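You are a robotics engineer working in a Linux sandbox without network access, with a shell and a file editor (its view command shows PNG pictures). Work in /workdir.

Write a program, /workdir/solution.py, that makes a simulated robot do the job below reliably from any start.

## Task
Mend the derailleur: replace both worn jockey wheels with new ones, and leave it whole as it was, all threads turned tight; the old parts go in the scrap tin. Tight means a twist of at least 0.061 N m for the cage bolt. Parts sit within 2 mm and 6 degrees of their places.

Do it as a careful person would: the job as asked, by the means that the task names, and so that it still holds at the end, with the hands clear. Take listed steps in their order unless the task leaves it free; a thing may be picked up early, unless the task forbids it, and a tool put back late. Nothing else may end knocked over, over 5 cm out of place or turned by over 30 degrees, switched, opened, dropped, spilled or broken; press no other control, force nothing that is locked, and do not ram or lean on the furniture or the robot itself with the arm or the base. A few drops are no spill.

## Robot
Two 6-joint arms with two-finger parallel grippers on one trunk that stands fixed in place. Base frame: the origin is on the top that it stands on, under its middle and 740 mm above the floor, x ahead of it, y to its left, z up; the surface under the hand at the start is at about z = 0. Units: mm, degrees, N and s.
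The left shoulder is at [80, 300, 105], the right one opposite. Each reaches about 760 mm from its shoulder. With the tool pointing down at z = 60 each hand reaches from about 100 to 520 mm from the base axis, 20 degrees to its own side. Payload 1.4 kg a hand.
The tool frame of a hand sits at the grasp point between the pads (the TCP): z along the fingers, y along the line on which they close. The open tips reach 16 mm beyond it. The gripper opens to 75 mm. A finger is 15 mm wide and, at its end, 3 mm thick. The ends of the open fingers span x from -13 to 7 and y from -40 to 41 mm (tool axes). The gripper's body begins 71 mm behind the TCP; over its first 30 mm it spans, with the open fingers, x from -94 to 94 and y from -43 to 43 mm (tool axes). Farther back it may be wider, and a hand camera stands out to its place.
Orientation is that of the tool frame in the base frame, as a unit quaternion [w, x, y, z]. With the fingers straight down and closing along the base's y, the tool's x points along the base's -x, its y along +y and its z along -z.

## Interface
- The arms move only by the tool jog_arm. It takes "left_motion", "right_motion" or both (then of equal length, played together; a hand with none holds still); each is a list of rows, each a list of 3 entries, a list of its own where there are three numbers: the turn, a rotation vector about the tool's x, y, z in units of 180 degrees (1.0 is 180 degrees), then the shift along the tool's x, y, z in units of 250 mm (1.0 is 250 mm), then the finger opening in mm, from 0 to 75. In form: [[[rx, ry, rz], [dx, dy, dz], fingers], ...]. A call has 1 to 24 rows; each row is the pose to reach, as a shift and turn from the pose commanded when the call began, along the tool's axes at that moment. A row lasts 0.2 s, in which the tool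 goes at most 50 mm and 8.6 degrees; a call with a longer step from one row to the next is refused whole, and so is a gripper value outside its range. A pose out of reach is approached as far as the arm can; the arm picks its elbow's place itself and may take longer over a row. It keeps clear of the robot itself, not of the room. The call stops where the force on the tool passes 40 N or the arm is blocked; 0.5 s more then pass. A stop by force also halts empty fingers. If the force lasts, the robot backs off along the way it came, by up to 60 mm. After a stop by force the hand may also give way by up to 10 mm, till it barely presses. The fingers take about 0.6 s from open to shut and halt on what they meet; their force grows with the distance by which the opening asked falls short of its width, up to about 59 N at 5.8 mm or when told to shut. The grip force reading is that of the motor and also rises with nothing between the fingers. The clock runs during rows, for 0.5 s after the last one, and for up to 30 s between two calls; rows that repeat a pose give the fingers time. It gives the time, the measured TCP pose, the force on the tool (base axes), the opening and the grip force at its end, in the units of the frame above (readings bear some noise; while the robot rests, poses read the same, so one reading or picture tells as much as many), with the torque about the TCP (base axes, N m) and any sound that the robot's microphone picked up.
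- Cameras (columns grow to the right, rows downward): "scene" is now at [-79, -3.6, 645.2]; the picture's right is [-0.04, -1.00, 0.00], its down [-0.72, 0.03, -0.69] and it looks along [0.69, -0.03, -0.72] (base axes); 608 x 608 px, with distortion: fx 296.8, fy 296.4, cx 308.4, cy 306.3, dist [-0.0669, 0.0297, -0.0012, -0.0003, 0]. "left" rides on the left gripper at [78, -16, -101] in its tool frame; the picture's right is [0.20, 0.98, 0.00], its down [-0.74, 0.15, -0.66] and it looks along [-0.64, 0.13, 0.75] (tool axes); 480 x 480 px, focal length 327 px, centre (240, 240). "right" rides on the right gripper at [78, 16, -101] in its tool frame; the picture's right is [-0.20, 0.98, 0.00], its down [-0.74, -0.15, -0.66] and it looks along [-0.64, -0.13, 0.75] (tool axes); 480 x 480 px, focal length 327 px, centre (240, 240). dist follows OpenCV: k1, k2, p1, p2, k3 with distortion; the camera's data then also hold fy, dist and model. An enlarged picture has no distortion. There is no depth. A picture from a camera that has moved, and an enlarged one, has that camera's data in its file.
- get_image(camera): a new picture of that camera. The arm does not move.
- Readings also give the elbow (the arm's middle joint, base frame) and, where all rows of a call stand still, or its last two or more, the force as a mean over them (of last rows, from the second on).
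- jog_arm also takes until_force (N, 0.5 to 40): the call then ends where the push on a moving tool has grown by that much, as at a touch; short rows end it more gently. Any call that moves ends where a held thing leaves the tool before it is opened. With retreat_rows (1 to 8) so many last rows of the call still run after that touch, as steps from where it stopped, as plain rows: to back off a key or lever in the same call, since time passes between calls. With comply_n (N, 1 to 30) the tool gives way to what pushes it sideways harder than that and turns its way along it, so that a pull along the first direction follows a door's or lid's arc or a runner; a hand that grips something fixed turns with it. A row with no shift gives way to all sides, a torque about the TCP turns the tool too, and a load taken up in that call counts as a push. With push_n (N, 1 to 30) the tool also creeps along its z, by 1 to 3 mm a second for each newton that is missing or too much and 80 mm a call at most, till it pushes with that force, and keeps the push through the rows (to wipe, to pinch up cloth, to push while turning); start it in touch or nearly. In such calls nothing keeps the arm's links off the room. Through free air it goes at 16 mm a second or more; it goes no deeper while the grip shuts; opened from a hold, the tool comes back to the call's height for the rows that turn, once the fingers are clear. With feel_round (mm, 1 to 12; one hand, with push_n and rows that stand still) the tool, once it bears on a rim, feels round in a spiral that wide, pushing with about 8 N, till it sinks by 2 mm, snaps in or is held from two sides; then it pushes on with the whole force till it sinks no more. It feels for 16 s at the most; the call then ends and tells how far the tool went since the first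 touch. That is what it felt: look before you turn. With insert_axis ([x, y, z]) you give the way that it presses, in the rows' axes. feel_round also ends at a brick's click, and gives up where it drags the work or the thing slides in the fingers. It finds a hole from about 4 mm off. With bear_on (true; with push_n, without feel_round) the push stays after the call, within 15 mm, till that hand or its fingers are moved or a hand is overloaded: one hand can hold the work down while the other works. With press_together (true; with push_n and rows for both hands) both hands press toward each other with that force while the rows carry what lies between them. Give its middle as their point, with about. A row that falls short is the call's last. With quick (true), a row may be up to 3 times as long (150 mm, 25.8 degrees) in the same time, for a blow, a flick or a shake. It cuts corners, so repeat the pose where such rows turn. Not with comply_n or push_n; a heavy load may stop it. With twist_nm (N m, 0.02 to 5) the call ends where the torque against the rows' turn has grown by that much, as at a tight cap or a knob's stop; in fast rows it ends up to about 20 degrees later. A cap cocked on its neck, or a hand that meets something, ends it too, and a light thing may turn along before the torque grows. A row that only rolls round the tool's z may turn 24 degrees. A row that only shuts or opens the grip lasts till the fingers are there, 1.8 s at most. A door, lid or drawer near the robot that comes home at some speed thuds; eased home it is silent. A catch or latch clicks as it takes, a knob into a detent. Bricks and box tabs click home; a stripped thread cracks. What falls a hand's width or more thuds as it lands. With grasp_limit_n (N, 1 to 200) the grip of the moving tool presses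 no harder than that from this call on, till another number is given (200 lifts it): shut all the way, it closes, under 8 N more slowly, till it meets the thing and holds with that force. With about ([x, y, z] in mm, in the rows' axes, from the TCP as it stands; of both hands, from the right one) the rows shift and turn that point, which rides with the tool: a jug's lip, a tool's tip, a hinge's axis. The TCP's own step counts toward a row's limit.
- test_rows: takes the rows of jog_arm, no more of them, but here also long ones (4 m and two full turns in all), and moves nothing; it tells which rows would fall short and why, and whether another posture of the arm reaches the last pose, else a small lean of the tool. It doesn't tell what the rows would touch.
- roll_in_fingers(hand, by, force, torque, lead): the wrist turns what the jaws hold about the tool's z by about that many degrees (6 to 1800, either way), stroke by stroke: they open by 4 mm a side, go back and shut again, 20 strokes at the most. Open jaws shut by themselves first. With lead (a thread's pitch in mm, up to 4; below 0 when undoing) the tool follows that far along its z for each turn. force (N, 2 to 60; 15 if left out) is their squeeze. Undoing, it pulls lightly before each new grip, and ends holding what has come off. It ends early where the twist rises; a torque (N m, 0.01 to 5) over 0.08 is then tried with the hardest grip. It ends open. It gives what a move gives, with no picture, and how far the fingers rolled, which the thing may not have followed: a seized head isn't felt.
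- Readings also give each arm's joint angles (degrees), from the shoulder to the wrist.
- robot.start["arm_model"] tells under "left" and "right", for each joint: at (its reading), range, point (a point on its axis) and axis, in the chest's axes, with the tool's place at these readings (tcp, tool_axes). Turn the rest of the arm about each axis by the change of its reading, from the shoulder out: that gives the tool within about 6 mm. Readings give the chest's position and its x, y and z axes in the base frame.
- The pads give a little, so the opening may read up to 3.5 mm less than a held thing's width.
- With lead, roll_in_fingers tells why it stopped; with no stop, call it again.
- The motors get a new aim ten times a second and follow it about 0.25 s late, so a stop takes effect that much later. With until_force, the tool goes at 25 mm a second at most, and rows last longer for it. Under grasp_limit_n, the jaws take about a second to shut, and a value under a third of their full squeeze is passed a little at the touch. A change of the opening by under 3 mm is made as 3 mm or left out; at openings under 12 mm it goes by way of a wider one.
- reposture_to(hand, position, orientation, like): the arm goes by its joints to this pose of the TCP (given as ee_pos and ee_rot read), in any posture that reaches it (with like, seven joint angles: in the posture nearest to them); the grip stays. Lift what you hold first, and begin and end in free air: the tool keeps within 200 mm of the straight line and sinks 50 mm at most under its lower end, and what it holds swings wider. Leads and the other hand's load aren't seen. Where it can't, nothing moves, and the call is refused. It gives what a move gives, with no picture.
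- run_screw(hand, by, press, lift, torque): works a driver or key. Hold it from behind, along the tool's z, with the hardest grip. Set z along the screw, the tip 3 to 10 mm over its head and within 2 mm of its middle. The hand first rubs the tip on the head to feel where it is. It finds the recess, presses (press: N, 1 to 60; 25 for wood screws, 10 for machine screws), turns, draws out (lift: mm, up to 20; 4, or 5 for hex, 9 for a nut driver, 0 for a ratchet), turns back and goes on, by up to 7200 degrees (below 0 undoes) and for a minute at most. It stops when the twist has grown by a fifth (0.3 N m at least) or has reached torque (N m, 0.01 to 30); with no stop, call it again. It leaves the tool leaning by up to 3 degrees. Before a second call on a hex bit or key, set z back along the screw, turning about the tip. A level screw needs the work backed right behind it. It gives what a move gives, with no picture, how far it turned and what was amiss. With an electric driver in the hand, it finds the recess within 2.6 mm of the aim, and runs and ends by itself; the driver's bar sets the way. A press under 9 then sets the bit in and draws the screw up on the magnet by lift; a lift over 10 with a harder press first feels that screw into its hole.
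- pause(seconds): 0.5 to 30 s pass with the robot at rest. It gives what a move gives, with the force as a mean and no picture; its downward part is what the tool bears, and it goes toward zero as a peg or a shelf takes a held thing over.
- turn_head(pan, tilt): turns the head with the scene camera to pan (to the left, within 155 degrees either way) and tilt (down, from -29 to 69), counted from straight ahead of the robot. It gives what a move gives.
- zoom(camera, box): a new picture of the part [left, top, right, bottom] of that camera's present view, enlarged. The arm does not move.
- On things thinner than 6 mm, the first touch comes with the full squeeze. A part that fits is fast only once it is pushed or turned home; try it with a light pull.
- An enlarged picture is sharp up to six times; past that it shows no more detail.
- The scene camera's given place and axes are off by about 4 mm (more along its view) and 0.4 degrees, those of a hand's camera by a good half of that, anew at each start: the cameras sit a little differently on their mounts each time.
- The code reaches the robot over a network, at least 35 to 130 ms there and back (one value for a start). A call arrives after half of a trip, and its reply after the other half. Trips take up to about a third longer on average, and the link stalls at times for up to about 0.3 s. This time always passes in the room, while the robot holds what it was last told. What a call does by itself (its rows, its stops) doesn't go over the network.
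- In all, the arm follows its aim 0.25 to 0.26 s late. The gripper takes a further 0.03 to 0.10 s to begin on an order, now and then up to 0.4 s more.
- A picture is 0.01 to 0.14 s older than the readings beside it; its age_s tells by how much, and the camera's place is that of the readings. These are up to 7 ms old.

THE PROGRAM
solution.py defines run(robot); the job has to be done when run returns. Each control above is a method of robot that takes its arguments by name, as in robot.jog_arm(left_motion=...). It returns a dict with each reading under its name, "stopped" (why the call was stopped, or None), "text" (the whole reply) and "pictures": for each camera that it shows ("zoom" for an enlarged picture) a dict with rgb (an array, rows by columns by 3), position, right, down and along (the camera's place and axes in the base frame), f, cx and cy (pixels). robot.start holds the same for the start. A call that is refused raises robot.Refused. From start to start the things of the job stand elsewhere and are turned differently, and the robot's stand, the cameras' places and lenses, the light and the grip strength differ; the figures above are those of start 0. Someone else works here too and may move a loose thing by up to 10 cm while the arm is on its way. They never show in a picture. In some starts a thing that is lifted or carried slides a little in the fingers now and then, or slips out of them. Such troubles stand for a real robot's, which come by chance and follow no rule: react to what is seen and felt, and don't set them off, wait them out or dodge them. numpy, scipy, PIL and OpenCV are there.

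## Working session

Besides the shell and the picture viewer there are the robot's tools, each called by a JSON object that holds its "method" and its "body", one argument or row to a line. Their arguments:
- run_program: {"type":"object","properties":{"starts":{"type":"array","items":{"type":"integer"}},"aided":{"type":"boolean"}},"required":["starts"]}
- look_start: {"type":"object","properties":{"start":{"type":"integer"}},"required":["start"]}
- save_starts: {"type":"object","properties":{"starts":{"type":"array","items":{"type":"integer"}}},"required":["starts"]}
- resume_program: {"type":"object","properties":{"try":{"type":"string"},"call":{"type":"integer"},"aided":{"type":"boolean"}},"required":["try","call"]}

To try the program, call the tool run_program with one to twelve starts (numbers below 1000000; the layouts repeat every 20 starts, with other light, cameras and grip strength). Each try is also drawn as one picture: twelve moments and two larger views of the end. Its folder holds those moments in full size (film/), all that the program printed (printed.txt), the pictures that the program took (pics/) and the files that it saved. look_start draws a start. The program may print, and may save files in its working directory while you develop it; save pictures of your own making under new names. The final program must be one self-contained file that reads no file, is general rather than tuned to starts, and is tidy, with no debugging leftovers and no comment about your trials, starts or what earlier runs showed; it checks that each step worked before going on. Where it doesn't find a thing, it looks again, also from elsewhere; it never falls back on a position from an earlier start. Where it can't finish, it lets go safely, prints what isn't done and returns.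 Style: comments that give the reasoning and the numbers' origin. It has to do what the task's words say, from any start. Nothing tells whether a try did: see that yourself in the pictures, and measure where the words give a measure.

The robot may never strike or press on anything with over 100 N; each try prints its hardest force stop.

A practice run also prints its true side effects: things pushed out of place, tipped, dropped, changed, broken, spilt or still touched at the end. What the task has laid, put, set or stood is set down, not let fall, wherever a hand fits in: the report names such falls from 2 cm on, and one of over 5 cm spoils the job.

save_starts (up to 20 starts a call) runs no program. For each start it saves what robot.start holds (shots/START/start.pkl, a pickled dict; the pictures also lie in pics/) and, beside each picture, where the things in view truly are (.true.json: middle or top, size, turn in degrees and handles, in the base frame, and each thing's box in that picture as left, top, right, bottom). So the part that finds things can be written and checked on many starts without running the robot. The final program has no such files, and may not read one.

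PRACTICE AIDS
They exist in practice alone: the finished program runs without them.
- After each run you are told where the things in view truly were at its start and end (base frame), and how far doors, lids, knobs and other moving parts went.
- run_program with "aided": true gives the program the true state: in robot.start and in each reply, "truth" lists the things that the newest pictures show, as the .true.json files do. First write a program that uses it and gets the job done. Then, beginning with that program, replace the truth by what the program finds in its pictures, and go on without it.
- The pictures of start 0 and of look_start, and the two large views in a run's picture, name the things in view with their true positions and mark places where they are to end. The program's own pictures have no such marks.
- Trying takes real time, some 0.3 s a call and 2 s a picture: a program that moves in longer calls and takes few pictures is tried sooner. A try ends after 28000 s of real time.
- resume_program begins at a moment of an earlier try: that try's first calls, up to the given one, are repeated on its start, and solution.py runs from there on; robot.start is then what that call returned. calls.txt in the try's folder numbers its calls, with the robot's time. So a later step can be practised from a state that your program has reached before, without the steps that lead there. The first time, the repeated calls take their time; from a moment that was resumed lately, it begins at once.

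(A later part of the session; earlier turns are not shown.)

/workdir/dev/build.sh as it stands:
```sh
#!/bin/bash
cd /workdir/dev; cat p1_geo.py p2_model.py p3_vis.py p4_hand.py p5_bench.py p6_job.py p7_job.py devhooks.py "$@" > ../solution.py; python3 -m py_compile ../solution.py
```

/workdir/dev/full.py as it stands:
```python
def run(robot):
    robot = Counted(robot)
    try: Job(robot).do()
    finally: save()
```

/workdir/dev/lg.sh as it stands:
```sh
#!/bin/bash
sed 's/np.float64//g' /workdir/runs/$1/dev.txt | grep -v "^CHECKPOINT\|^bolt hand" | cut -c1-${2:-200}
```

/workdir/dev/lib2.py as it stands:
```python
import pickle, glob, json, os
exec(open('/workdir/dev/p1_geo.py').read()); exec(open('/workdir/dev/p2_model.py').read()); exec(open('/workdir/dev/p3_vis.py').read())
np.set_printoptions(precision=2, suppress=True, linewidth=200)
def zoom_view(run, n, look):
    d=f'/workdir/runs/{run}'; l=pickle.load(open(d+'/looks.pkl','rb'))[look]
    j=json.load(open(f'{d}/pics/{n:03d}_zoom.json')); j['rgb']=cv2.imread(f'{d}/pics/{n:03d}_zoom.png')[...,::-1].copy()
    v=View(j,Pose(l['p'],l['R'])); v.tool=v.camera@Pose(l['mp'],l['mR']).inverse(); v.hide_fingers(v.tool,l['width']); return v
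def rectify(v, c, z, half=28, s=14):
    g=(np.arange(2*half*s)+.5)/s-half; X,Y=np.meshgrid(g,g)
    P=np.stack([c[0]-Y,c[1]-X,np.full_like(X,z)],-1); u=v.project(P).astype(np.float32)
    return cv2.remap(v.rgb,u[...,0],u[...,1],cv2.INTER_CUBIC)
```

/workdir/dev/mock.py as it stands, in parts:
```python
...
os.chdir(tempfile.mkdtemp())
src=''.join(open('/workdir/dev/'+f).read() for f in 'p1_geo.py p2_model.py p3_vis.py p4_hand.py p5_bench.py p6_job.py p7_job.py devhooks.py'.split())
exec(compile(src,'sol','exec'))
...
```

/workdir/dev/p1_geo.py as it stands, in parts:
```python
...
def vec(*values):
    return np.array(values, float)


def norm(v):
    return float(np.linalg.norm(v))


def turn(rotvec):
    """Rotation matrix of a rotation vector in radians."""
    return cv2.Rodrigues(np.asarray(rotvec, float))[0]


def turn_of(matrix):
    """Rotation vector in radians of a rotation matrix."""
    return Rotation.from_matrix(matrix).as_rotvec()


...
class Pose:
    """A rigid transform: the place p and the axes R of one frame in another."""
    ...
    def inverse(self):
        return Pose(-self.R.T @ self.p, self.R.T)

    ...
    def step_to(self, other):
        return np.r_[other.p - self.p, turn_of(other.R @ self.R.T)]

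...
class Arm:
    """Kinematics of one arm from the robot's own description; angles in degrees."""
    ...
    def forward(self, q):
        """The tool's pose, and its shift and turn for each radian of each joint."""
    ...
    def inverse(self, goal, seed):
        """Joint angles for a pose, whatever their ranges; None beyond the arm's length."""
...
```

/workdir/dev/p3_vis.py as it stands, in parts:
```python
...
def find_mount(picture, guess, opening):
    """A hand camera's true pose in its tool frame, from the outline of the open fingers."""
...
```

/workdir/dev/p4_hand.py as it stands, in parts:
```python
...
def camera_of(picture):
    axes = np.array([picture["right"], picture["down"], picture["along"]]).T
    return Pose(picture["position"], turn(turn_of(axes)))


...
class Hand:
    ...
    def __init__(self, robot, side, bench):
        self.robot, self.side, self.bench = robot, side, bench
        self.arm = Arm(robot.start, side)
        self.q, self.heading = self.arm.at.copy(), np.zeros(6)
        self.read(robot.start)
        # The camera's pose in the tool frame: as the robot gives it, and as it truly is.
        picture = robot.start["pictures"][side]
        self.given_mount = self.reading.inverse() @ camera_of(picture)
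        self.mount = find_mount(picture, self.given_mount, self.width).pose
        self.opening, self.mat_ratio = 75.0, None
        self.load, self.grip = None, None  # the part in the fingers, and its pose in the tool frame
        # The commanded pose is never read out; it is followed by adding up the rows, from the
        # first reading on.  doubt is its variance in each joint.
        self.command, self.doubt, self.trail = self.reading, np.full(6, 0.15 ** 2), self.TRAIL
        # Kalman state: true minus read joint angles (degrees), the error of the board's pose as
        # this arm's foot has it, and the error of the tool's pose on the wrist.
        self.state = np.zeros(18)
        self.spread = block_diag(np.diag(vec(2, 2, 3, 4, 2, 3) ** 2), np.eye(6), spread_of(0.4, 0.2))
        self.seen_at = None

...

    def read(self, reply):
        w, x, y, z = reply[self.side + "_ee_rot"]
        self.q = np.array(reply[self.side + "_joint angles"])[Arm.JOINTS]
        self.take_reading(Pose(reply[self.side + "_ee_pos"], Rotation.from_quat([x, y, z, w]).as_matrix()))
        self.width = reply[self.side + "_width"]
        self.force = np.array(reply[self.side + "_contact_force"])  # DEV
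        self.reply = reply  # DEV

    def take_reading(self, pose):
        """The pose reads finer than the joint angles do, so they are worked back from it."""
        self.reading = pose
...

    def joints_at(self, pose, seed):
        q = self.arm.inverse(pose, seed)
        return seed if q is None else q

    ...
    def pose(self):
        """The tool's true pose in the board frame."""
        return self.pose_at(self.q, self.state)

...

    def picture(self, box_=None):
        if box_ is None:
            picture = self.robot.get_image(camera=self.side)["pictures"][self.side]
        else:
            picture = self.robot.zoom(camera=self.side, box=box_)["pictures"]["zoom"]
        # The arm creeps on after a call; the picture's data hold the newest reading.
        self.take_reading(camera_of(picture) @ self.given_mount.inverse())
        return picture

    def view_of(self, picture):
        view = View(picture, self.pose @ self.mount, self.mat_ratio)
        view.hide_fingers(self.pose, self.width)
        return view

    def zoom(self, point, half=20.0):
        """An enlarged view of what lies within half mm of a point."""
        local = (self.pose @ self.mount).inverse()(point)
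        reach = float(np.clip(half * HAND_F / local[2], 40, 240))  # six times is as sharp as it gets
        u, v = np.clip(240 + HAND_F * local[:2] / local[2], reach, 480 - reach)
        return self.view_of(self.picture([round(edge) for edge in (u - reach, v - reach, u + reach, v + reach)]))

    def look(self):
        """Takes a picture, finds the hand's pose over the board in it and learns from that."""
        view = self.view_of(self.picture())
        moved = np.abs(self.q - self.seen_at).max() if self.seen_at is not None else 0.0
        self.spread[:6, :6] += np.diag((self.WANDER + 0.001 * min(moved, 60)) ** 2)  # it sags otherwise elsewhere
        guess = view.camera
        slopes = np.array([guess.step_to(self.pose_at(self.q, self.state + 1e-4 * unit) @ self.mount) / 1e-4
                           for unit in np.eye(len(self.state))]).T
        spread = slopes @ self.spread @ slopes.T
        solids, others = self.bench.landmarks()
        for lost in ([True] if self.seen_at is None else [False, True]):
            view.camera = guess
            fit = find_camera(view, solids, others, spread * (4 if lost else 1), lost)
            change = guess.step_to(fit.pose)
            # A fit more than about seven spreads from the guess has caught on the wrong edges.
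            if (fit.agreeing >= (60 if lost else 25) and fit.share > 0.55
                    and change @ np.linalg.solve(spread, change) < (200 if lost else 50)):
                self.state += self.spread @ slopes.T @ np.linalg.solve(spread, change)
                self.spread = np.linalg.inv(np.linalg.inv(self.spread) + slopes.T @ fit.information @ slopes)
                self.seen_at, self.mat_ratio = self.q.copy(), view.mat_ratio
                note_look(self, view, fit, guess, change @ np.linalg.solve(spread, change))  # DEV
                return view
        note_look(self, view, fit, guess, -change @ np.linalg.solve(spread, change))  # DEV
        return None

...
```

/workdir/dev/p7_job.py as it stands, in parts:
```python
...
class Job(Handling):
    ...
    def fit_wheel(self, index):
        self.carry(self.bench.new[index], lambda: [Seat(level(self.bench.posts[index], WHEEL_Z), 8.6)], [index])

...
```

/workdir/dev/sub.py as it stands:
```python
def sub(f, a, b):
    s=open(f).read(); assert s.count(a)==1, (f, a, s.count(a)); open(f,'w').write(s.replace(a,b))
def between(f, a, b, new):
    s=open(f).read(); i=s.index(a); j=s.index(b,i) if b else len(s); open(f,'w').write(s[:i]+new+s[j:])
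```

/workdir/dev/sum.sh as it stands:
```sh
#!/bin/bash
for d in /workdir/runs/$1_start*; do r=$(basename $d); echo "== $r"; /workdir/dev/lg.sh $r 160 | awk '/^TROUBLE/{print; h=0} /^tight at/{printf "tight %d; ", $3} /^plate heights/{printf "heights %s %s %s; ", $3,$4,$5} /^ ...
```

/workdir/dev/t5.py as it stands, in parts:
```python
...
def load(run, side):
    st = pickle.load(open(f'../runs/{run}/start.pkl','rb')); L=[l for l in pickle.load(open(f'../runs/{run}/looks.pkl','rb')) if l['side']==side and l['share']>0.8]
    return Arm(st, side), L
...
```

```bash
cd /workdir/dev; cat > t45.py <<'EOF'
exec(open('/workdir/dev/lib3.py').read())
import sys
np.set_printoptions(precision=2, suppress=True, linewidth=200)
st=pickle.load(open('/workdir/shots/0/start.pkl','rb'))
for d in sorted(glob.glob('/workdir/runs/%s_start*'%sys.argv[1])):
    L=pickle.load(open(d+'/looks.pkl','rb')); S=pickle.load(open(d+'/sends.pkl','rb'))
    T={(s['side'],s['t']):s for s in S}
    for side in ('left','right'):
        A=Arm(st,side); D=[]; M=[]
        for l in L:
            s=T.get((side,l['t']))
            if l['side']==side and s:
                a,b=A.forward(s['q1'])[0],A.forward(l['q'])[0]
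                D.append(b.p-a.p); M.append(np.c_[np.eye(3),a.R][:2,[0,1,3,4]])
        D=np.array(D)[:,:2].ravel(); M=np.vstack(M); w=np.ones(len(D))
        for _ in range(10):
            x=np.linalg.lstsq(M*w[:,None],D*w,rcond=None)[0]; r=D-M@x; w=1/np.sqrt(1+(r/0.2)**2)
        print(d[-11:],side,len(D)//2,'base',x[:2],'tool',x[2:],'mad %.2f'%(1.48*np.median(np.abs(r))), 'p95 %.2f'%np.percentile(np.abs(r),95))
EOF
python3 t45.py 035; python3 t45.py 033; head -30 ../runs/035_start70/calls.txt | cut -c1-250; ls ../runs/035_start70/pics | head; cat ../start0/pics/000_left.json
```

```text
035_start62 left 78 base [1.15 0.1 ] tool [ 1.31 -0.09] mad 0.21 p95 0.42
035_start62 right 103 base [ 0.35 -0.35] tool [0.55 0.48] mad 0.19 p95 0.45
035_start63 left 36 base [-0.19 -1.42] tool [-0.44  1.25] mad 0.18 p95 0.36
035_start63 right 92 base [-0.5  -0.53] tool [-0.46  0.48] mad 0.16 p95 0.31
035_start64 left 22 base [-1.02 -1.31] tool [-1.02  1.07] mad 0.12 p95 0.31
035_start64 right 91 base [-0.75 -0.04] tool [-0.71  0.23] mad 0.17 p95 0.30
035_start65 left 68 base [1.13 1.37] tool [ 0.99 -1.51] mad 0.19 p95 0.37
035_start65 right 100 base [0.84 0.26] tool [ 1.   -0.23] mad 0.17 p95 0.49
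035_start68 left 37 base [ 0.65 -1.25] tool [0.68 1.34] mad 0.17 p95 0.44
035_start68 right 116 base [-0.15 -0.74] tool [-0.14  0.67] mad 0.18 p95 0.36
035_start70 left 92 base [0.39 1.65] tool [ 0.73 -1.59] mad 0.19 p95 0.50
035_start70 right 49 base [0.72 0.5 ] tool [ 0.64 -0.57] mad 0.18 p95 0.46
035_start71 left 70 base [-1.78  0.27] tool [-1.91 -0.07] mad 0.16 p95 0.33
035_start71 right 93 base [-0.6   0.55] tool [-0.75 -0.82] mad 0.21 p95 0.36
035_start74 left 61 base [ 1.06 -1.06] tool [0.85 1.49] mad 0.18 p95 0.36
035_start74 right 101 base [ 0.15 -0.78] tool [0.29 0.74] mad 0.16 p95 0.36
035_start75 left 21 base [-0.79  0.87] tool [-0.68 -1.41] mad 0.18 p95 0.57
035_start75 right 103 base [0.02 0.66] tool [-0.08 -0.55] mad 0.16 p95 0.35
035_start76 left 118 base [-1.37 -0.29] tool [-1.18  0.31] mad 0.18 p95 0.34
035_start76 right 5 base [-0.72  0.29] tool [-0.39 -0.55] mad 0.09 p95 0.39
035_start77 left 190 base [0.14 0.94] tool [-0.2  -1.13] mad 0.19 p95 0.55
035_start77 right 54 base [0.34 0.3 ] tool [ 0.64 -0.28] mad 0.19 p95 0.52
035_start79 left 56 base [1.43 0.22] tool [ 1.41 -0.34] mad 0.19 p95 0.40
035_start79 right 95 base [ 0.68 -0.32] tool [0.68 0.68] mad 0.16 p95 0.44
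033_start42 left 27 base [0.12 1.78] tool [ 0.16 -0.15] mad 0.21 p95 0.52
033_start42 right 52 base [0.52 0.61] tool [0.25 0.35] mad 0.15 p95 0.38
033_start47 left 87 base [ 0.9  -1.24] tool [ 0.25 -0.29] mad 0.19 p95 0.38
033_start47 right 43 base [ 0.02 -0.76] tool [0.29 0.17] mad 0.14 p95 0.41
033_start49 left 74 base [ 0.83 -1.68] tool [ 0.28 -0.19] mad 0.17 p95 0.37
033_start49 right 46 base [-0.11 -0.92] tool [0.26 0.3 ] mad 0.20 p95 0.36
033_start52 left 2 base [-2.05 -0.61] tool [0.21 0.72] mad 0.00 p95 0.00
033_start52 right 124 base [-0.77  0.04] tool [0.27 0.33] mad 0.19 p95 0.39
033_start53 left 11 base [ 1.18 -0.29] tool [ 0.46 -0.32] mad 0.09 p95 0.36
033_start53 right 100 base [ 0.4 -0.5] tool [0.28 0.12] mad 0.18 p95 0.38
033_start54 left 11 base [ 0.67 -1.65] tool [ 0.25 -0.65] mad 0.17 p95 0.38
033_start54 right 141 base [-0.34 -0.79] tool [0.25 0.11] mad 0.20 p95 0.43
033_start55 left 17 base [1.59 0.09] tool [ 0.29 -0.41] mad 0.12 p95 0.41
033_start55 right 71 base [ 0.65 -0.44] tool [0.25 0.33] mad 0.16 p95 0.35
033_start58 left 11 base [-0.19 -1.53] tool [ 0.34 -0.21] mad 0.28 p95 0.47
033_start58 right 102 base [-0.48 -0.54] tool [0.24 0.33] mad 0.19 p95 0.45
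1 0.3 s zoom
2 5.2 s jog_arm
3 9.4 s jog_arm
4 9.5 s zoom
5 16.3 s jog_arm
6 17.3 s jog_arm
7 17.4 s get_image
8 21.2 s jog_arm
9 21.3 s get_image
10 26.8 s jog_arm
11 29.4 s jog_arm
12 34.9 s jog_arm
13 35.0 s get_image
14 39.2 s jog_arm
15 39.3 s get_image
16 45.8 s jog_arm
17 47.0 s jog_arm
18 48.5 s jog_arm
19 48.6 s get_image
20 48.8 s zoom
21 51.1 s jog_arm
22 54.5 s jog_arm
23 58.3 s jog_arm
24 58.4 s get_image
25 58.5 s zoom
26 60.2 s jog_arm
27 61.6 s jog_arm
28 65.0 s jog_arm
29 68.8 s jog_arm
30 72.2 s jog_arm
000_left.json
000_left.png
000_right.json
000_right.png
000_scene.json
000_scene.png
001_zoom.json
001_zoom.png
005_zoom.json
005_zoom.png
{"position": [322.0, 279.7, 216.7], "right": [-0.1998, 0.9798, -0.0063], "down": [0.7482, 0.1567, 0.6446], "along": [0.6326, 0.1241, -0.7645], "f": 327.4, "cx": 240.0, "cy": 240.0, "age_s": 0.044}
```

```bash
cd /workdir/dev; cat > t46.py <<'EOF'
exec(open('/workdir/dev/lib3.py').read())
import sys
np.set_printoptions(precision=2, suppress=True, linewidth=200)
st=pickle.load(open('/workdir/shots/0/start.pkl','rb')); ALL=[]
for d in sorted(glob.glob('/workdir/runs/033_start*')+glob.glob('/workdir/runs/035_start*')):
    L=pickle.load(open(d+'/looks.pkl','rb')); S=pickle.load(open(d+'/sends.pkl','rb'))
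    T={(s['side'],s['t']):s for s in S}
    for side in ('left','right'):
        A=Arm(st,side); D=[]; M=[]; I=[]; RR=[]
        for l in L:
            s=T.get((side,l['t']))
            if l['side']==side and s:
                a,b=A.forward(s['q1'])[0],A.forward(l['q'])[0]
                D.append(b.p-a.p); M.append(np.c_[np.eye(3),a.R[:,:2]]); I.append((d[-11:],side,l['t'],s['w'],bool(s['stopped']),np.abs(s['q1']-s['q0']).max())); RR.append(np.degrees(turn_of((a.inverse()@b).R)))
        if len(D)<20: continue
        D=np.array(D).ravel(); M=np.vstack(M); w=np.ones(len(D))
        for _ in range(10):
            x=np.linalg.lstsq(M*w[:,None],D*w,rcond=None)[0]; r=D-M@x; w=1/np.sqrt(1+(r/0.2)**2)
        RR=np.array(RR); RR-=np.median(RR,0)
        ALL+=[(norm(e),e,rr,i) for e,rr,i in zip(r.reshape(-1,3),RR,I)]
n=np.array([a[0] for a in ALL]); print(len(n),np.percentile(n,[50,90,99,99.9,100]))
print('std',np.array([a[1] for a in ALL]).std(0),np.array([a[2] for a in ALL]).std(0))
for a in sorted(ALL,key=lambda a:-a[0])[:25]: print(a[1],a[2],a[3])
EOF
python3 t46.py; grep -n "get_image" -A3 ../runs/035_start70/calls.txt | head -5; ls ../runs/035_start70 | head -30
```

```text
2713 [0.27 0.5  0.95 1.23 1.26]
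std [0.21 0.2  0.18] [0.06 0.06 0.05]
[0.5  0.05 1.16] [-0.   -0.08  0.09] ('035_start77', 'right', 984.0, 15.0, False, np.float64(0.8586676555237744))
[ 1.15 -0.5   0.15] [-0.03  0.02  0.19] ('033_start53', 'right', 1045.7, 18.6, False, np.float64(0.722017904999575))
[ 1.02 -0.67 -0.21] [ 0.02 -0.05  0.14] ('033_start58', 'right', 230.3, 19.0, False, np.float64(159.17759813864694))
[-1.08 -0.28 -0.52] [-0.02  0.02  0.16] ('035_start77', 'left', 3133.1, 6.1, False, np.float64(1.9518572217005357))
[ 0.02 -0.54 -1.06] [-0.04  0.21  0.06] ('035_start77', 'right', 1044.1, 15.0, False, np.float64(0.3415289841322888))
[-1.14  0.14 -0.05] [-0.32  0.13  0.09] ('033_start47', 'left', 1575.0, 19.1, False, np.float64(0.9384462477018332))
[-0.98 -0.59  0.05] [-0.12  0.15  0.11] ('035_start77', 'left', 1557.1, 6.1, False, np.float64(1.8889007917803156))
[-1.05 -0.4   0.24] [-0.09 -0.01  0.18] ('035_start62', 'left', 1933.0, 58.1, False, np.float64(2.2045866403118595))
[-0.66 -0.92  0.07] [-0.01  0.16  0.14] ('035_start77', 'left', 1453.2, 6.1, False, np.float64(2.716522146945394))
[-0.34  0.4   1.  ] [0.   0.07 0.11] ('035_start68', 'left', 728.0, 46.6, False, np.float64(0.45764035089391797))
[-0.21 -1.07  0.22] [ 0.29 -0.03  0.11] ('033_start53', 'right', 176.6, 18.6, False, np.float64(157.38865810099693))
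[-0.93 -0.2   0.52] [-0.02 -0.12  0.07] ('035_start77', 'left', 3130.5, 6.1, False, np.float64(1.2558905009933312))
[ 0.49 -0.25  0.93] [ 0.03 -0.06 -0.02] ('035_start75', 'left', 852.0, 47.0, False, np.float64(0.24612763462843645))
[-0.68 -0.22 -0.79] [-0.05  0.04 -0.13] ('033_start58', 'right', 522.7, 62.4, False, np.float64(2.745885786819457))
[ 0.58 -0.49  0.74] [-0.01 -0.08  0.03] ('033_start42', 'left', 970.0, 45.9, False, np.float64(6.8429192263608485))
[ 0.83 -0.66  0.02] [0.06 0.06 0.16] ('035_start65', 'right', 1813.1, 6.2, False, np.float64(0.567293233865044))
[0.24 1.   0.08] [ 0.    0.04 -0.16] ('035_start74', 'left', 959.8, 58.9, False, np.float64(3.9377061429719618))
[0.23 0.13 0.98] [ 0.07 -0.   -0.07] ('035_start76', 'left', 548.0, 5.9, False, np.float64(1.970502599491489))
[-0.66  0.02 -0.77] [ 0.11 -0.1  -0.05] ('035_start77', 'right', 1185.6, 74.6, False, np.float64(0.20631813579815628))
[-0.86 -0.52 -0.01] [ 0.02 -0.01  0.07] ('035_start62', 'left', 603.2, 46.6, False, np.float64(3.7272543256589117))
[ 0.72 -0.68  0.13] [-0.04 -0.04  0.17] ('035_start77', 'right', 946.5, 15.0, False, np.float64(2.325632148409106))
[ 0.87 -0.34  0.3 ] [-0.09 -0.    0.11] ('033_start49', 'right', 849.0, 74.9, False, np.float64(0.38595095530975243))
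[-0.58 -0.79 -0.02] [-0.25  0.01 -0.1 ] ('035_start79', 'right', 287.7, 6.8, False, np.float64(1.8064358287531945))
[0.79 0.57 0.03] [-0.    0.   -0.14] ('035_start75', 'left', 800.1, 47.0, False, np.float64(0.7073165123014178))
[ 0.88 -0.37 -0.13] [-0.07 -0.    0.1 ] ('035_start77', 'right', 1133.6, 15.0, False, np.float64(2.750830210959606))
7:7 17.4 s get_image
8-8 21.2 s jog_arm
9:9 21.3 s get_image
10-10 26.8 s jog_arm
11-11 29.4 s jog_arm
calls.txt
ck_0.pkl
ck_1.pkl
ck_2.pkl
ck_3.pkl
ck_4.pkl
ck_5.pkl
ck_6.pkl
ck_7.pkl
ck_8.pkl
ck_9.pkl
dev.txt
film
film.png
fit000.jpg
fit001.jpg
fit002.jpg
fit003.jpg
fit004.jpg
fit005.jpg
fit006.jpg
fit007.jpg
fit008.jpg
fit009.jpg
fit010.jpg
fit011.jpg
fit012.jpg
fit013.jpg
fit014.jpg
fit015.jpg
```

```bash
cd /workdir/dev; mkdir -p bak4; cp p*.py devhooks.py bak4/; cat sub.py; python3 - <<'EOF'
from sub import *
sub('p4_hand.py', '''        # The camera's pose in the tool frame: as the robot gives it, and as it truly is.
        picture = robot.start["pictures"][side]
        self.given_mount = self.reading.inverse() @ camera_of(picture)
        self.mount = find_mount(picture, self.given_mount, self.width).pose
''', '''        picture = robot.start["pictures"][side]
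        self.mount = find_mount(picture, self.reading.inverse() @ camera_of(picture), self.width).pose  # in the tool frame
''')
between('p4_hand.py', '''    def read(self, reply):''', '''    def joints_at(self''', '''    def read(self, reply):
        """The pose reads finer than the joint angles do, so they are worked back from it."""
        w, x, y, z = reply[self.side + "_ee_rot"]
        self.reading = Pose(reply[self.side + "_ee_pos"], Rotation.from_quat([x, y, z, w]).as_matrix())
        self.q = self.joints_at(self.reading, np.array(reply[self.side + "_joint angles"])[Arm.JOINTS])
        self.width = reply[self.side + "_width"]
        self.force = np.array(reply[self.side + "_contact_force"])  # DEV
        self.reply = reply  # DEV

''')
between('p4_hand.py', '''    def picture(self, box_=None):''', '''    def view_of(self''', '')
sub('p4_hand.py', '''        return self.view_of(self.picture([round(edge) for edge in (u - reach, v - reach, u + reach, v + reach)]))''',
'''        edges = [round(edge) for edge in (u - reach, v - reach, u + reach, v + reach)]
        return self.view_of(self.robot.zoom(camera=self.side, box=edges)["pictures"]["zoom"])''')
sub('p4_hand.py', '''view = self.view_of(self.picture())''', '''view = self.view_of(self.robot.get_image(camera=self.side)["pictures"][self.side])''')
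sub('p7_job.py', 'WHEEL_Z), 8.6)]', 'WHEEL_Z), 9.2)]')
EOF
grep -n "picture\|take_reading" p4_hand.py p6_job.py p7_job.py mock.py | head -30; sed -n 36,80p p4_hand.py
```

```text
def sub(f, a, b):
    s=open(f).read(); assert s.count(a)==1, (f, a, s.count(a)); open(f,'w').write(s.replace(a,b))
def between(f, a, b, new):
    s=open(f).read(); i=s.index(a); j=s.index(b,i) if b else len(s); open(f,'w').write(s[:i]+new+s[j:])
p4_hand.py:20:def camera_of(picture):
p4_hand.py:21:    axes = np.array([picture["right"], picture["down"], picture["along"]]).T
p4_hand.py:22:    return Pose(picture["position"], turn(turn_of(axes)))
p4_hand.py:43:        picture = robot.start["pictures"][side]
p4_hand.py:44:        self.mount = find_mount(picture, self.reading.inverse() @ camera_of(picture), self.width).pose  # in the tool frame
p4_hand.py:138:    def view_of(self, picture):
p4_hand.py:139:        view = View(picture, self.pose @ self.mount, self.mat_ratio)
p4_hand.py:149:        return self.view_of(self.robot.zoom(camera=self.side, box=edges)["pictures"]["zoom"])
p4_hand.py:152:        """Takes a picture, finds the hand's pose over the board in it and learns from that."""
p4_hand.py:153:        view = self.view_of(self.robot.get_image(camera=self.side)["pictures"][self.side])
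    WANDER = vec(0.09, 0.05, 0.05, 0.05, 0.05, 0.06)

    def __init__(self, robot, side, bench):
        self.robot, self.side, self.bench = robot, side, bench
        self.arm = Arm(robot.start, side)
        self.q, self.heading = self.arm.at.copy(), np.zeros(6)
        self.read(robot.start)
        picture = robot.start["pictures"][side]
        self.mount = find_mount(picture, self.reading.inverse() @ camera_of(picture), self.width).pose  # in the tool frame
        self.opening, self.mat_ratio = 75.0, None
        self.load, self.grip = None, None  # the part in the fingers, and its pose in the tool frame
        # The commanded pose is never read out; it is followed by adding up the rows, from the
        # first reading on.  doubt is its variance in each joint.
        self.command, self.doubt, self.trail = self.reading, np.full(6, 0.15 ** 2), self.TRAIL
        # Kalman state: true minus read joint angles (degrees), the error of the board's pose as
        # this arm's foot has it, and the error of the tool's pose on the wrist.
        self.state = np.zeros(18)
        self.spread = block_diag(np.diag(vec(2, 2, 3, 4, 2, 3) ** 2), np.eye(6), spread_of(0.4, 0.2))
        self.seen_at = None

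    # -- where the hand is ----------------------------------------------------------------------
    def forget_board(self):
        """The board's pose is new from the head's camera, and only as good as that."""
        self.state[6:12], self.spread[6:12], self.spread[:, 6:12], self.seen_at = 0, 0, 0, None
        self.spread[6:12, 6:12] = spread_of((10, 10, 1.5), 0.8)

    def read(self, reply):
        """The pose reads finer than the joint angles do, so they are worked back from it."""
        w, x, y, z = reply[self.side + "_ee_rot"]
        self.reading = Pose(reply[self.side + "_ee_pos"], Rotation.from_quat([x, y, z, w]).as_matrix())
        self.q = self.joints_at(self.reading, np.array(reply[self.side + "_joint angles"])[Arm.JOINTS])
        self.width = reply[self.side + "_width"]
        self.force = np.array(reply[self.side + "_contact_force"])  # DEV
        self.reply = reply  # DEV

    def joints_at(self, pose, seed):
        q = self.arm.inverse(pose, seed)
        return seed if q is None else q

    def command_q(self):
        return self.joints_at(self.command, self.q)

    def pose_at(self, q, state):
        board, wrist = self.bench.board.stepped(state[6:12]), Pose().stepped(state[12:])
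        return board.inverse() @ self.arm.forward(q + state[:6])[0] @ wrist
```

```bash
cd /workdir/dev; cat > t47.py <<'EOF'
exec(open('/workdir/dev/lib3.py').read())
def nominal_mount(side):
    s = 1 if side == "right" else -1
    axes = np.array([(-0.2039 * s, 0.979, 0), (-0.7398, -0.1537 * s, -0.6551), (-0.6413, -0.1339 * s, 0.7555)])
    return Pose((77.96, 16.3 * s, -100.7), turn(turn_of(axes.T)))
D=[]
for s in sorted(map(int,os.listdir('/workdir/shots'))):
    st=pickle.load(open(f'/workdir/shots/{s}/start.pkl','rb'))
    for side in ('left','right'):
        w,x,y,z=st[side+'_ee_rot']; r=Pose(st[side+'_ee_pos'],Rotation.from_quat([x,y,z,w]).as_matrix()); p=st['pictures'][side]
        g=r.inverse()@camera_of(p); a=find_mount(p,g,st[side+'_width']); b=find_mount(p,nominal_mount(side),st[side+'_width'])
        tip=lambda m: m.inverse()(vec(0,0,15))
        D.append(np.r_[tip(a.pose)-tip(b.pose), np.degrees(a.pose.step_to(b.pose)[3:]), g.p-nominal_mount(side).p, b.pose.p-nominal_mount(side).p, a.share])
D=np.array(D); print(len(D)); print(D.std(0)); print(np.abs(D).max(0)); print(D[:,-1].min())
EOF
python3 t47.py; ./build.sh full.py; python3 mock.py 2 2>&1 | tail -5
```

```text
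40
[0.03 0.03 0.03 0.04 0.04 0.07 0.87 0.99 0.21 1.79 1.3  2.31 0.02]
[0.09 0.12 0.09 0.1  0.15 0.22 2.6  1.91 0.44 4.2  3.51 5.62 0.88]
0.8043478260869565
   bolt hand [('right', array([ -3.5 , -35.39, 144.61])), ('left', array([  -2.57, -138.99,   41.01]))]
   bolt hand [('right', array([ -3.5 , -42.26, 137.74])), ('left', array([  -2.33, -145.53,   34.47]))]
   bolt hand [('right', array([ -3.5 , -42.26, 137.74])), ('left', array([  -2.33, -145.53,   34.47]))]
   bolt hand [('right', array([ -3.5 , -42.26, 137.74])), ('left', array([  -2.33, -145.53,   34.47]))]
   bolt hand [('right', array([ -3.5 , -42.26, 137.74])), ('left', array([  -2.33, -145.53,   34.47]))]
```

{"method": "run_program", "body": {
  "starts": [82,90,96,97,85,91,94,99],
  "aided": true
}}

```text
start 82: the program ran to its end; ended at 1350 s after 725 calls; force stops 0; side effects: none; picture: runs/036_start82/film.png
truly, at the start (base frame, mm): red jockey wheel middle [265.0, 140.0, 25.0], turned -90.0 degrees; red jockey wheel middle [265.0, 225.0, 25.0], turned -90.0 degrees; silver cage plate middle [295.0, -5.0, 56.0], turned -90.0 degrees; worn jockey wheel middle [295.0, 31.0, 50.0], turned -90.0 degrees; worn jockey wheel middle [295.0, -41.0, 50.0], turned -90.0 degrees; scrap tin top [380.0, -220.0, 13.0], turned -90.0 degrees; scrap tin middle [380.0, -220.0, 22.0], turned -90.0 degrees; yellow hex driver middle [420.0, -115.0, 71.0], turned -90.0 degrees; long-cage derailleur middle [349.0, 20.0, 32.0], turned -90.0 degrees; derailleur job board middle [335.0, -5.0, 25.0], turned -90.0 degrees; derailleur leaflet middle [602.0, -10.0, 133.0], turned -93.0 degrees
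truly, at the end (base frame, mm): red jockey wheel middle [296.0, -42.0, 50.0], turned 174.0 degrees; red jockey wheel middle [295.0, 30.0, 50.0], turned -179.0 degrees; silver cage plate middle [295.0, -6.0, 56.0], turned -89.0 degrees; cage bolt middle [295.0, 30.0, 57.0], turned -38.0 degrees; cage bolt middle [296.0, -42.0, 57.0], turned -35.0 degrees; worn jockey wheel middle [407.0, -219.0, 17.0], turned -146.0 degrees; worn jockey wheel middle [355.0, -220.0, 17.0], turned -133.0 degrees; scrap tin top [380.0, -220.0, 13.0], turned -90.0 degrees; scrap tin middle [380.0, -220.0, 22.0], turned -90.0 degrees; yellow hex driver middle [420.0, -115.0, 71.0], turned -90.0 degrees; long-cage derailleur middle [348.0, 20.0, 32.0], turned -89.0 degrees
Both jockey wheels are replaced and both bolts are tight.

start 90: the program ran to its end; ended at 1236 s after 694 calls; force stops 0; side effects: none; picture: runs/036_start90/film.png
truly, at the start (base frame, mm): red jockey wheel middle [265.0, 140.0, 25.0], turned -90.0 degrees; red jockey wheel middle [265.0, 225.0, 25.0], turned -90.0 degrees; silver cage plate middle [295.0, -5.0, 56.0], turned -90.0 degrees; worn jockey wheel middle [295.0, 31.0, 50.0], turned -90.0 degrees; worn jockey wheel middle [295.0, -41.0, 50.0], turned -90.0 degrees; scrap tin top [380.0, -220.0, 13.0], turned -90.0 degrees; scrap tin middle [380.0, -220.0, 22.0], turned -90.0 degrees; yellow hex driver middle [420.0, -115.0, 71.0], turned -90.0 degrees; long-cage derailleur middle [349.0, 20.0, 32.0], turned -90.0 degrees; derailleur job board middle [335.0, -5.0, 25.0], turned -90.0 degrees; derailleur leaflet middle [613.0, -35.0, 133.0], turned -89.0 degrees
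truly, at the end (base frame, mm): red jockey wheel middle [295.0, -40.0, 50.0], turned -93.0 degrees; red jockey wheel middle [295.0, 32.0, 50.0], turned 177.0 degrees; silver cage plate middle [295.0, -4.0, 56.0], turned -90.0 degrees; cage bolt middle [295.0, 32.0, 57.0], turned -23.0 degrees; cage bolt middle [295.0, -40.0, 57.0], turned 30.0 degrees; worn jockey wheel middle [405.0, -219.0, 17.0], turned -150.0 degrees; worn jockey wheel middle [355.0, -219.0, 17.0], turned -134.0 degrees; scrap tin top [380.0, -220.0, 13.0], turned -90.0 degrees; scrap tin middle [380.0, -220.0, 22.0], turned -90.0 degrees; yellow hex driver middle [420.0, -115.0, 71.0], turned -90.0 degrees; long-cage derailleur middle [349.0, 20.0, 32.0], turned -90.0 degrees
Both jockey wheels are replaced and both bolts are tight.

start 96: the program ran to its end; ended at 1639 s after 963 calls; force stops 0; side effects: none; picture: runs/036_start96/film.png
truly, at the start (base frame, mm): red jockey wheel middle [265.0, 190.0, 25.0], turned -90.0 degrees; red jockey wheel middle [265.0, 275.0, 25.0], turned -90.0 degrees; silver cage plate middle [295.0, 45.0, 56.0], turned -90.0 degrees; worn jockey wheel middle [295.0, 81.0, 50.0], turned -90.0 degrees; worn jockey wheel middle [295.0, 9.0, 50.0], turned -90.0 degrees; scrap tin top [380.0, -170.0, 13.0], turned -90.0 degrees; scrap tin middle [380.0, -170.0, 22.0], turned -90.0 degrees; long-cage derailleur middle [349.0, 70.0, 32.0], turned -90.0 degrees; yellow hex driver middle [420.0, -65.0, 71.0], turned -90.0 degrees; derailleur job board middle [335.0, 45.0, 25.0], turned -90.0 degrees; derailleur leaflet middle [586.0, 52.0, 133.0], turned -91.0 degrees
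truly, at the end (base frame, mm): red jockey wheel middle [294.0, 10.0, 50.0], turned -106.0 degrees; red jockey wheel middle [296.0, 82.0, 50.0], turned 167.0 degrees; silver cage plate middle [295.0, 46.0, 56.0], turned -91.0 degrees; cage bolt middle [296.0, 82.0, 57.0], turned -4.0 degrees; cage bolt middle [294.0, 10.0, 57.0], turned -39.0 degrees; worn jockey wheel middle [404.0, -171.0, 17.0], turned 167.0 degrees; worn jockey wheel middle [354.0, -170.0, 17.0], turned -133.0 degrees; scrap tin top [380.0, -170.0, 13.0], turned -90.0 degrees; scrap tin middle [380.0, -170.0, 22.0], turned -90.0 degrees; long-cage derailleur middle [349.0, 70.0, 32.0], turned -91.0 degrees
Both jockey wheels are replaced and both bolts are tight.

start 97: the program ran to its end; ended at 1220 s after 663 calls; force stops 0; side effects: none; picture: runs/036_start97/film.png
truly, at the start (base frame, mm): red jockey wheel middle [265.0, 190.0, 25.0], turned -90.0 degrees; red jockey wheel middle [265.0, 275.0, 25.0], turned -90.0 degrees; silver cage plate middle [295.0, 45.0, 56.0], turned -90.0 degrees; worn jockey wheel middle [295.0, 81.0, 50.0], turned -90.0 degrees; worn jockey wheel middle [295.0, 9.0, 50.0], turned -90.0 degrees; scrap tin top [380.0, -170.0, 13.0], turned -90.0 degrees; scrap tin middle [380.0, -170.0, 22.0], turned -90.0 degrees; long-cage derailleur middle [349.0, 70.0, 32.0], turned -90.0 degrees; yellow hex driver middle [420.0, -65.0, 71.0], turned -90.0 degrees; derailleur job board middle [335.0, 45.0, 25.0], turned -90.0 degrees; derailleur leaflet middle [598.0, 56.0, 133.0], turned -89.0 degrees
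truly, at the end (base frame, mm): red jockey wheel middle [294.0, 9.0, 50.0], turned -106.0 degrees; red jockey wheel middle [294.0, 81.0, 50.0], turned 170.0 degrees; silver cage plate middle [294.0, 45.0, 56.0], turned -90.0 degrees; cage bolt middle [294.0, 81.0, 57.0], turned 15.0 degrees; cage bolt middle [294.0, 9.0, 57.0], turned -73.0 degrees; worn jockey wheel middle [406.0, -168.0, 17.0], turned 166.0 degrees; worn jockey wheel middle [353.0, -168.0, 17.0], turned -134.0 degrees; scrap tin top [380.0, -170.0, 13.0], turned -90.0 degrees; scrap tin middle [380.0, -170.0, 22.0], turned -90.0 degrees; long-cage derailleur middle [348.0, 70.0, 32.0], turned -90.0 degrees
Both jockey wheels are replaced and both bolts are tight.

start 85: the program ran to its end; ended at 1262 s after 687 calls; force stops 0; side effects: none; picture: runs/036_start85/film.png
truly, at the start (base frame, mm): red jockey wheel middle [265.0, 140.0, 25.0], turned -90.0 degrees; red jockey wheel middle [265.0, 225.0, 25.0], turned -90.0 degrees; silver cage plate middle [295.0, -5.0, 56.0], turned -90.0 degrees; worn jockey wheel middle [295.0, 31.0, 50.0], turned -90.0 degrees; worn jockey wheel middle [295.0, -41.0, 50.0], turned -90.0 degrees; scrap tin top [380.0, -220.0, 13.0], turned -90.0 degrees; scrap tin middle [380.0, -220.0, 22.0], turned -90.0 degrees; yellow hex driver middle [420.0, -115.0, 71.0], turned -90.0 degrees; long-cage derailleur middle [349.0, 20.0, 32.0], turned -90.0 degrees; derailleur job board middle [335.0, -5.0, 25.0], turned -90.0 degrees; derailleur leaflet middle [591.0, 19.0, 133.0], turned -92.0 degrees
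truly, at the end (base frame, mm): red jockey wheel middle [296.0, -42.0, 50.0], turned 164.0 degrees; red jockey wheel middle [295.0, 30.0, 50.0], turned 180.0 degrees; silver cage plate middle [295.0, -6.0, 56.0], turned -89.0 degrees; cage bolt middle [295.0, 30.0, 57.0], turned 41.0 degrees; cage bolt middle [296.0, -42.0, 57.0], turned -26.0 degrees; worn jockey wheel middle [406.0, -220.0, 17.0], turned -148.0 degrees; worn jockey wheel middle [355.0, -220.0, 17.0], turned -140.0 degrees; scrap tin top [380.0, -220.0, 13.0], turned -90.0 degrees; scrap tin middle [380.0, -220.0, 22.0], turned -90.0 degrees; yellow hex driver middle [420.0, -115.0, 71.0], turned -90.0 degrees; long-cage derailleur middle [349.0, 20.0, 32.0], turned -89.0 degrees
Both jockey wheels are replaced and both bolts are tight.

start 91: the program ran to its end; ended at 1384 s after 756 calls; force stops 0; side effects: none; picture: runs/036_start91/film.png
truly, at the start (base frame, mm): red jockey wheel middle [265.0, 140.0, 25.0], turned -90.0 degrees; red jockey wheel middle [265.0, 225.0, 25.0], turned -90.0 degrees; silver cage plate middle [295.0, -5.0, 56.0], turned -90.0 degrees; worn jockey wheel middle [295.0, 31.0, 50.0], turned -90.0 degrees; worn jockey wheel middle [295.0, -41.0, 50.0], turned -90.0 degrees; scrap tin top [380.0, -220.0, 13.0], turned -90.0 degrees; scrap tin middle [380.0, -220.0, 22.0], turned -90.0 degrees; yellow hex driver middle [420.0, -115.0, 71.0], turned -90.0 degrees; long-cage derailleur middle [349.0, 20.0, 32.0], turned -90.0 degrees; derailleur job board middle [335.0, -5.0, 25.0], turned -90.0 degrees; derailleur leaflet middle [599.0, 2.0, 133.0], turned -93.0 degrees
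truly, at the end (base frame, mm): red jockey wheel middle [295.0, -41.0, 50.0], turned 168.0 degrees; red jockey wheel middle [294.0, 31.0, 50.0], turned 165.0 degrees; silver cage plate middle [295.0, -6.0, 56.0], turned -90.0 degrees; cage bolt middle [294.0, 30.0, 57.0], turned -7.0 degrees; cage bolt middle [295.0, -42.0, 57.0], turned -28.0 degrees; worn jockey wheel middle [405.0, -218.0, 17.0], turned -138.0 degrees; worn jockey wheel middle [354.0, -220.0, 17.0], turned -131.0 degrees; scrap tin top [380.0, -220.0, 13.0], turned -90.0 degrees; scrap tin middle [380.0, -220.0, 22.0], turned -90.0 degrees; yellow hex driver middle [419.0, -115.0, 71.0], turned -90.0 degrees
Both jockey wheels are replaced and both bolts are tight.

start 94: the program ran to its end; ended at 1674 s after 998 calls; force stops 0; side effects: none; picture: runs/036_start94/film.png
truly, at the start (base frame, mm): red jockey wheel middle [215.0, 90.0, 25.0], turned -90.0 degrees; red jockey wheel middle [215.0, 175.0, 25.0], turned -90.0 degrees; silver cage plate middle [245.0, -55.0, 56.0], turned -90.0 degrees; worn jockey wheel middle [245.0, -19.0, 50.0], turned -90.0 degrees; worn jockey wheel middle [245.0, -91.0, 50.0], turned -90.0 degrees; scrap tin top [260.0, -189.0, 13.0], turned -95.0 degrees; yellow hex driver middle [370.0, -165.0, 71.0], turned -90.0 degrees; scrap tin middle [260.0, -189.0, 22.0], turned -95.0 degrees; derailleur job board middle [285.0, -55.0, 25.0], turned -90.0 degrees; derailleur leaflet middle [552.0, -31.0, 133.0], turned -91.0 degrees; long-cage derailleur middle [298.0, -30.0, 32.0], turned -90.0 degrees
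truly, at the end (base frame, mm): red jockey wheel middle [246.0, -90.0, 50.0], turned -110.0 degrees; red jockey wheel middle [246.0, -18.0, 50.0], turned -166.0 degrees; silver cage plate middle [246.0, -54.0, 56.0], turned -90.0 degrees; cage bolt middle [246.0, -91.0, 57.0], turned 30.0 degrees; worn jockey wheel middle [291.0, -192.0, 17.0], turned -22.0 degrees; worn jockey wheel middle [238.0, -187.0, 17.0], turned -136.0 degrees; scrap tin top [265.0, -190.0, 13.0], turned -95.0 degrees; scrap tin middle [265.0, -190.0, 22.0], turned -95.0 degrees; yellow hex driver middle [370.0, -165.0, 71.0], turned -90.0 degrees; derailleur job board middle [285.0, -55.0, 25.0], turned -90.0 degrees
Both jockey wheels are replaced and both bolts are tight.

start 99: the program ran to its end; ended at 1317 s after 694 calls; force stops 0; side effects: none; picture: runs/036_start99/film.png
truly, at the start (base frame, mm): red jockey wheel middle [265.0, 140.0, 25.0], turned -90.0 degrees; red jockey wheel middle [265.0, 225.0, 25.0], turned -90.0 degrees; silver cage plate middle [295.0, -5.0, 56.0], turned -90.0 degrees; worn jockey wheel middle [295.0, 31.0, 50.0], turned -90.0 degrees; worn jockey wheel middle [295.0, -41.0, 50.0], turned -90.0 degrees; scrap tin top [380.0, -220.0, 13.0], turned -90.0 degrees; scrap tin middle [380.0, -220.0, 22.0], turned -90.0 degrees; yellow hex driver middle [420.0, -115.0, 71.0], turned -90.0 degrees; long-cage derailleur middle [349.0, 20.0, 32.0], turned -90.0 degrees; derailleur job board middle [335.0, -5.0, 25.0], turned -90.0 degrees; derailleur leaflet middle [606.0, -5.0, 133.0], turned -91.0 degrees
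truly, at the end (base frame, mm): red jockey wheel middle [294.0, -40.0, 50.0], turned -98.0 degrees; red jockey wheel middle [295.0, 32.0, 50.0], turned 179.0 degrees; silver cage plate middle [294.0, -5.0, 56.0], turned -91.0 degrees; cage bolt middle [295.0, 32.0, 57.0], turned 24.0 degrees; cage bolt middle [294.0, -40.0, 57.0], turned -5.0 degrees; worn jockey wheel middle [406.0, -220.0, 17.0], turned -155.0 degrees; worn jockey wheel middle [354.0, -219.0, 17.0], turned -137.0 degrees; scrap tin top [380.0, -220.0, 13.0], turned -90.0 degrees; scrap tin middle [380.0, -220.0, 22.0], turned -90.0 degrees; yellow hex driver middle [420.0, -115.0, 71.0], turned -90.0 degrees; long-cage derailleur middle [348.0, 20.0, 32.0], turned -91.0 degrees
Both jockey wheels are replaced and both bolts are tight.
```

```bash
cd /workdir/dev; mkdir -p bak5; cp p*.py devhooks.py bak5/; ./sum.sh 036; python3 hops.py wheel 036
```

```text
== 036_start82
lcagebo:2; rcagebo:1; rnewwhe:7; lnewwhe:1; cplate[:3; heights [0.28 0.08] [; rcagebo:2; lcagebo:3; tight -17; tight 35; 
== 036_start85
lcagebo:1; rcagebo:1; rnewwhe:6; lnewwhe:1; cplate[:4; heights [0.29 0.29] [-0.49; rcagebo:2; lcagebo:4; tight 5; tight 47; 
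== 036_start90
lcagebo:1; rcagebo:1; rnewwhe:1; lnewwhe:7; cplate[:2; heights [0.27 0.07] [; rcagebo:2; lcagebo:2; tight -9; tight 45; 
== 036_start91
lcagebo:1; rcagebo:2; rnewwhe:1; lnewwhe:3; cplate[:4; heights [0.31 0.03] [-0.03; rcagebo:2; lcagebo:16; tight 171; tight -9; 
== 036_start94
lcagebo:1; rcagebo:1; TROUBLE the fingers do not get down beside the right new wheel [328, 607.3]
rnewwhe:1; lnewwhe:3; cplate[:25; heights [1.76 1.87] [-1.2; TROUBLE the cage plate did not sit on its posts [630, 1027.1]
cplate[:6; heights [0.28 0.06] [; TROUBLE the fingers do not get down beside the right cage bolt [768, 1211.9]
rcagebo:2; lcagebo:2; tight -18; tight -5; 
== 036_start96
lcagebo:1; rcagebo:1; rnewwhe:1; lnewwhe:1; TROUBLE the cage plate does not go into its place [642, 1071.4]
cplate[:6; heights [0.27 0.34] [-0.26; rcagebo:2; lcagebo:2; tight -8; tight 4; 
== 036_start97
lcagebo:1; rcagebo:8; rnewwhe:1; lnewwhe:1; cplate[:4; heights [0.28 0.28] [; rcagebo:2; lcagebo:2; tight -5; tight -20; 
== 036_start99
lcagebo:2; rcagebo:1; rnewwhe:2; lnewwhe:1; cplate[:2; heights [0.36 0.27] [; rcagebo:2; lcagebo:4; tight -2; tight -11; 
036_start82 l yaw -135 n  7 last [-0.77 -0.23 -3.47] home [-0.94 -0.83 -0.81] post [-40.02 -35.99] final-post [-0.87 -0.64] rim -0.91 deepest 
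036_start82 l yaw -109 n  1 last [-0.41 -0.06 -3.86] home [-0.25 -0.56 -0.4 ] post [-40.18  36.29] final-post [-0.25 -0.47] rim  deepest 
036_start85 l yaw -136 n  6 last [-0.37  1.44 -6.62] home [-1.05  0.12 -0.65] post [-38.73 -36.38] final-post [-0.8   0.23] rim -0.76 deepest 
036_start85 l yaw -110 n  1 last [ 0.34 -0.7  -5.53] home [ 0.18 -0.27 -0.54] post [-39.96  36.23] final-post [ 0.15 -0.12] rim  deepest 
036_start90 l yaw  -41 n  1 last [ 0.77  0.37 -5.07] home [ 0.63  0.1  -0.88] post [-40.22 -36.51] final-post [0.44 0.14] rim  deepest 
036_start90 l yaw -109 n  7 last [-1.26 -0.65 -4.55] home [-0.25 -0.26 -0.32] post [-39.81  36.16] final-post [-0.32 -0.27] rim -0.85 deepest 
036_start91 l yaw -139 n  1 last [ 0.2   0.48 -4.75] home [-0.09 -0.07 -0.52] post [-40.43 -34.95] final-post [ 0.03 -0.02] rim  deepest 
036_start91 l yaw -112 n  3 last [ 0.01  0.08 -5.59] home [ 0.06 -0.51 -0.78] post [-39.95  37.12] final-post [ 0.06 -0.31] rim -0.82 deepest 
036_start94 r yaw   45 n  1 last [ 0.45 -0.3  -5.72] home [ 1.03  0.14 -0.69] post [-41.25 -36.47] final-post [ 0.71 -0.17] rim  deepest 
036_start94 l yaw -111 n  3 last [ 0.59  0.31 -4.61] home [ 0.1  -0.04 -0.6 ] post [-40.43  36.38] final-post [0.11 0.27] rim -0.36 deepest 
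036_start96 l yaw  -41 n  1 last [ 0.25  0.8  -5.59] home [ 0.28  0.24 -0.81] post [-39.83 -36.67] final-post [0.1 0.3] rim  deepest 
036_start96 l yaw -108 n  1 last [ 0.14 -0.49 -5.24] home [ 0.17 -0.14 -0.64] post [-40.    35.83] final-post [0.13 0.04] rim  deepest 
036_start97 l yaw  -41 n  1 last [ 0.29  0.3  -6.25] home [ 0.17 -0.27 -0.27] post [-40.63 -36.43] final-post [ 0.06 -0.07] rim  deepest 
036_start97 l yaw -108 n  1 last [-0.4  -0.57 -4.44] home [-0.36 -1.1  -0.61] post [-40.01  36.04] final-post [-0.29 -0.77] rim  deepest 
036_start99 l yaw  -45 n  2 last [ 0.75  0.25 -4.06] home [ 0.56 -0.38 -1.12] post [-40.91 -36.45] final-post [ 0.37 -0.18] rim -2.17 deepest 
036_start99 l yaw -108 n  1 last [ 0.07  0.2  -5.17] home [ 0.22 -0.3  -0.32] post [-40.02  36.11] final-post [ 0.08 -0.29] rim  deepest 
```

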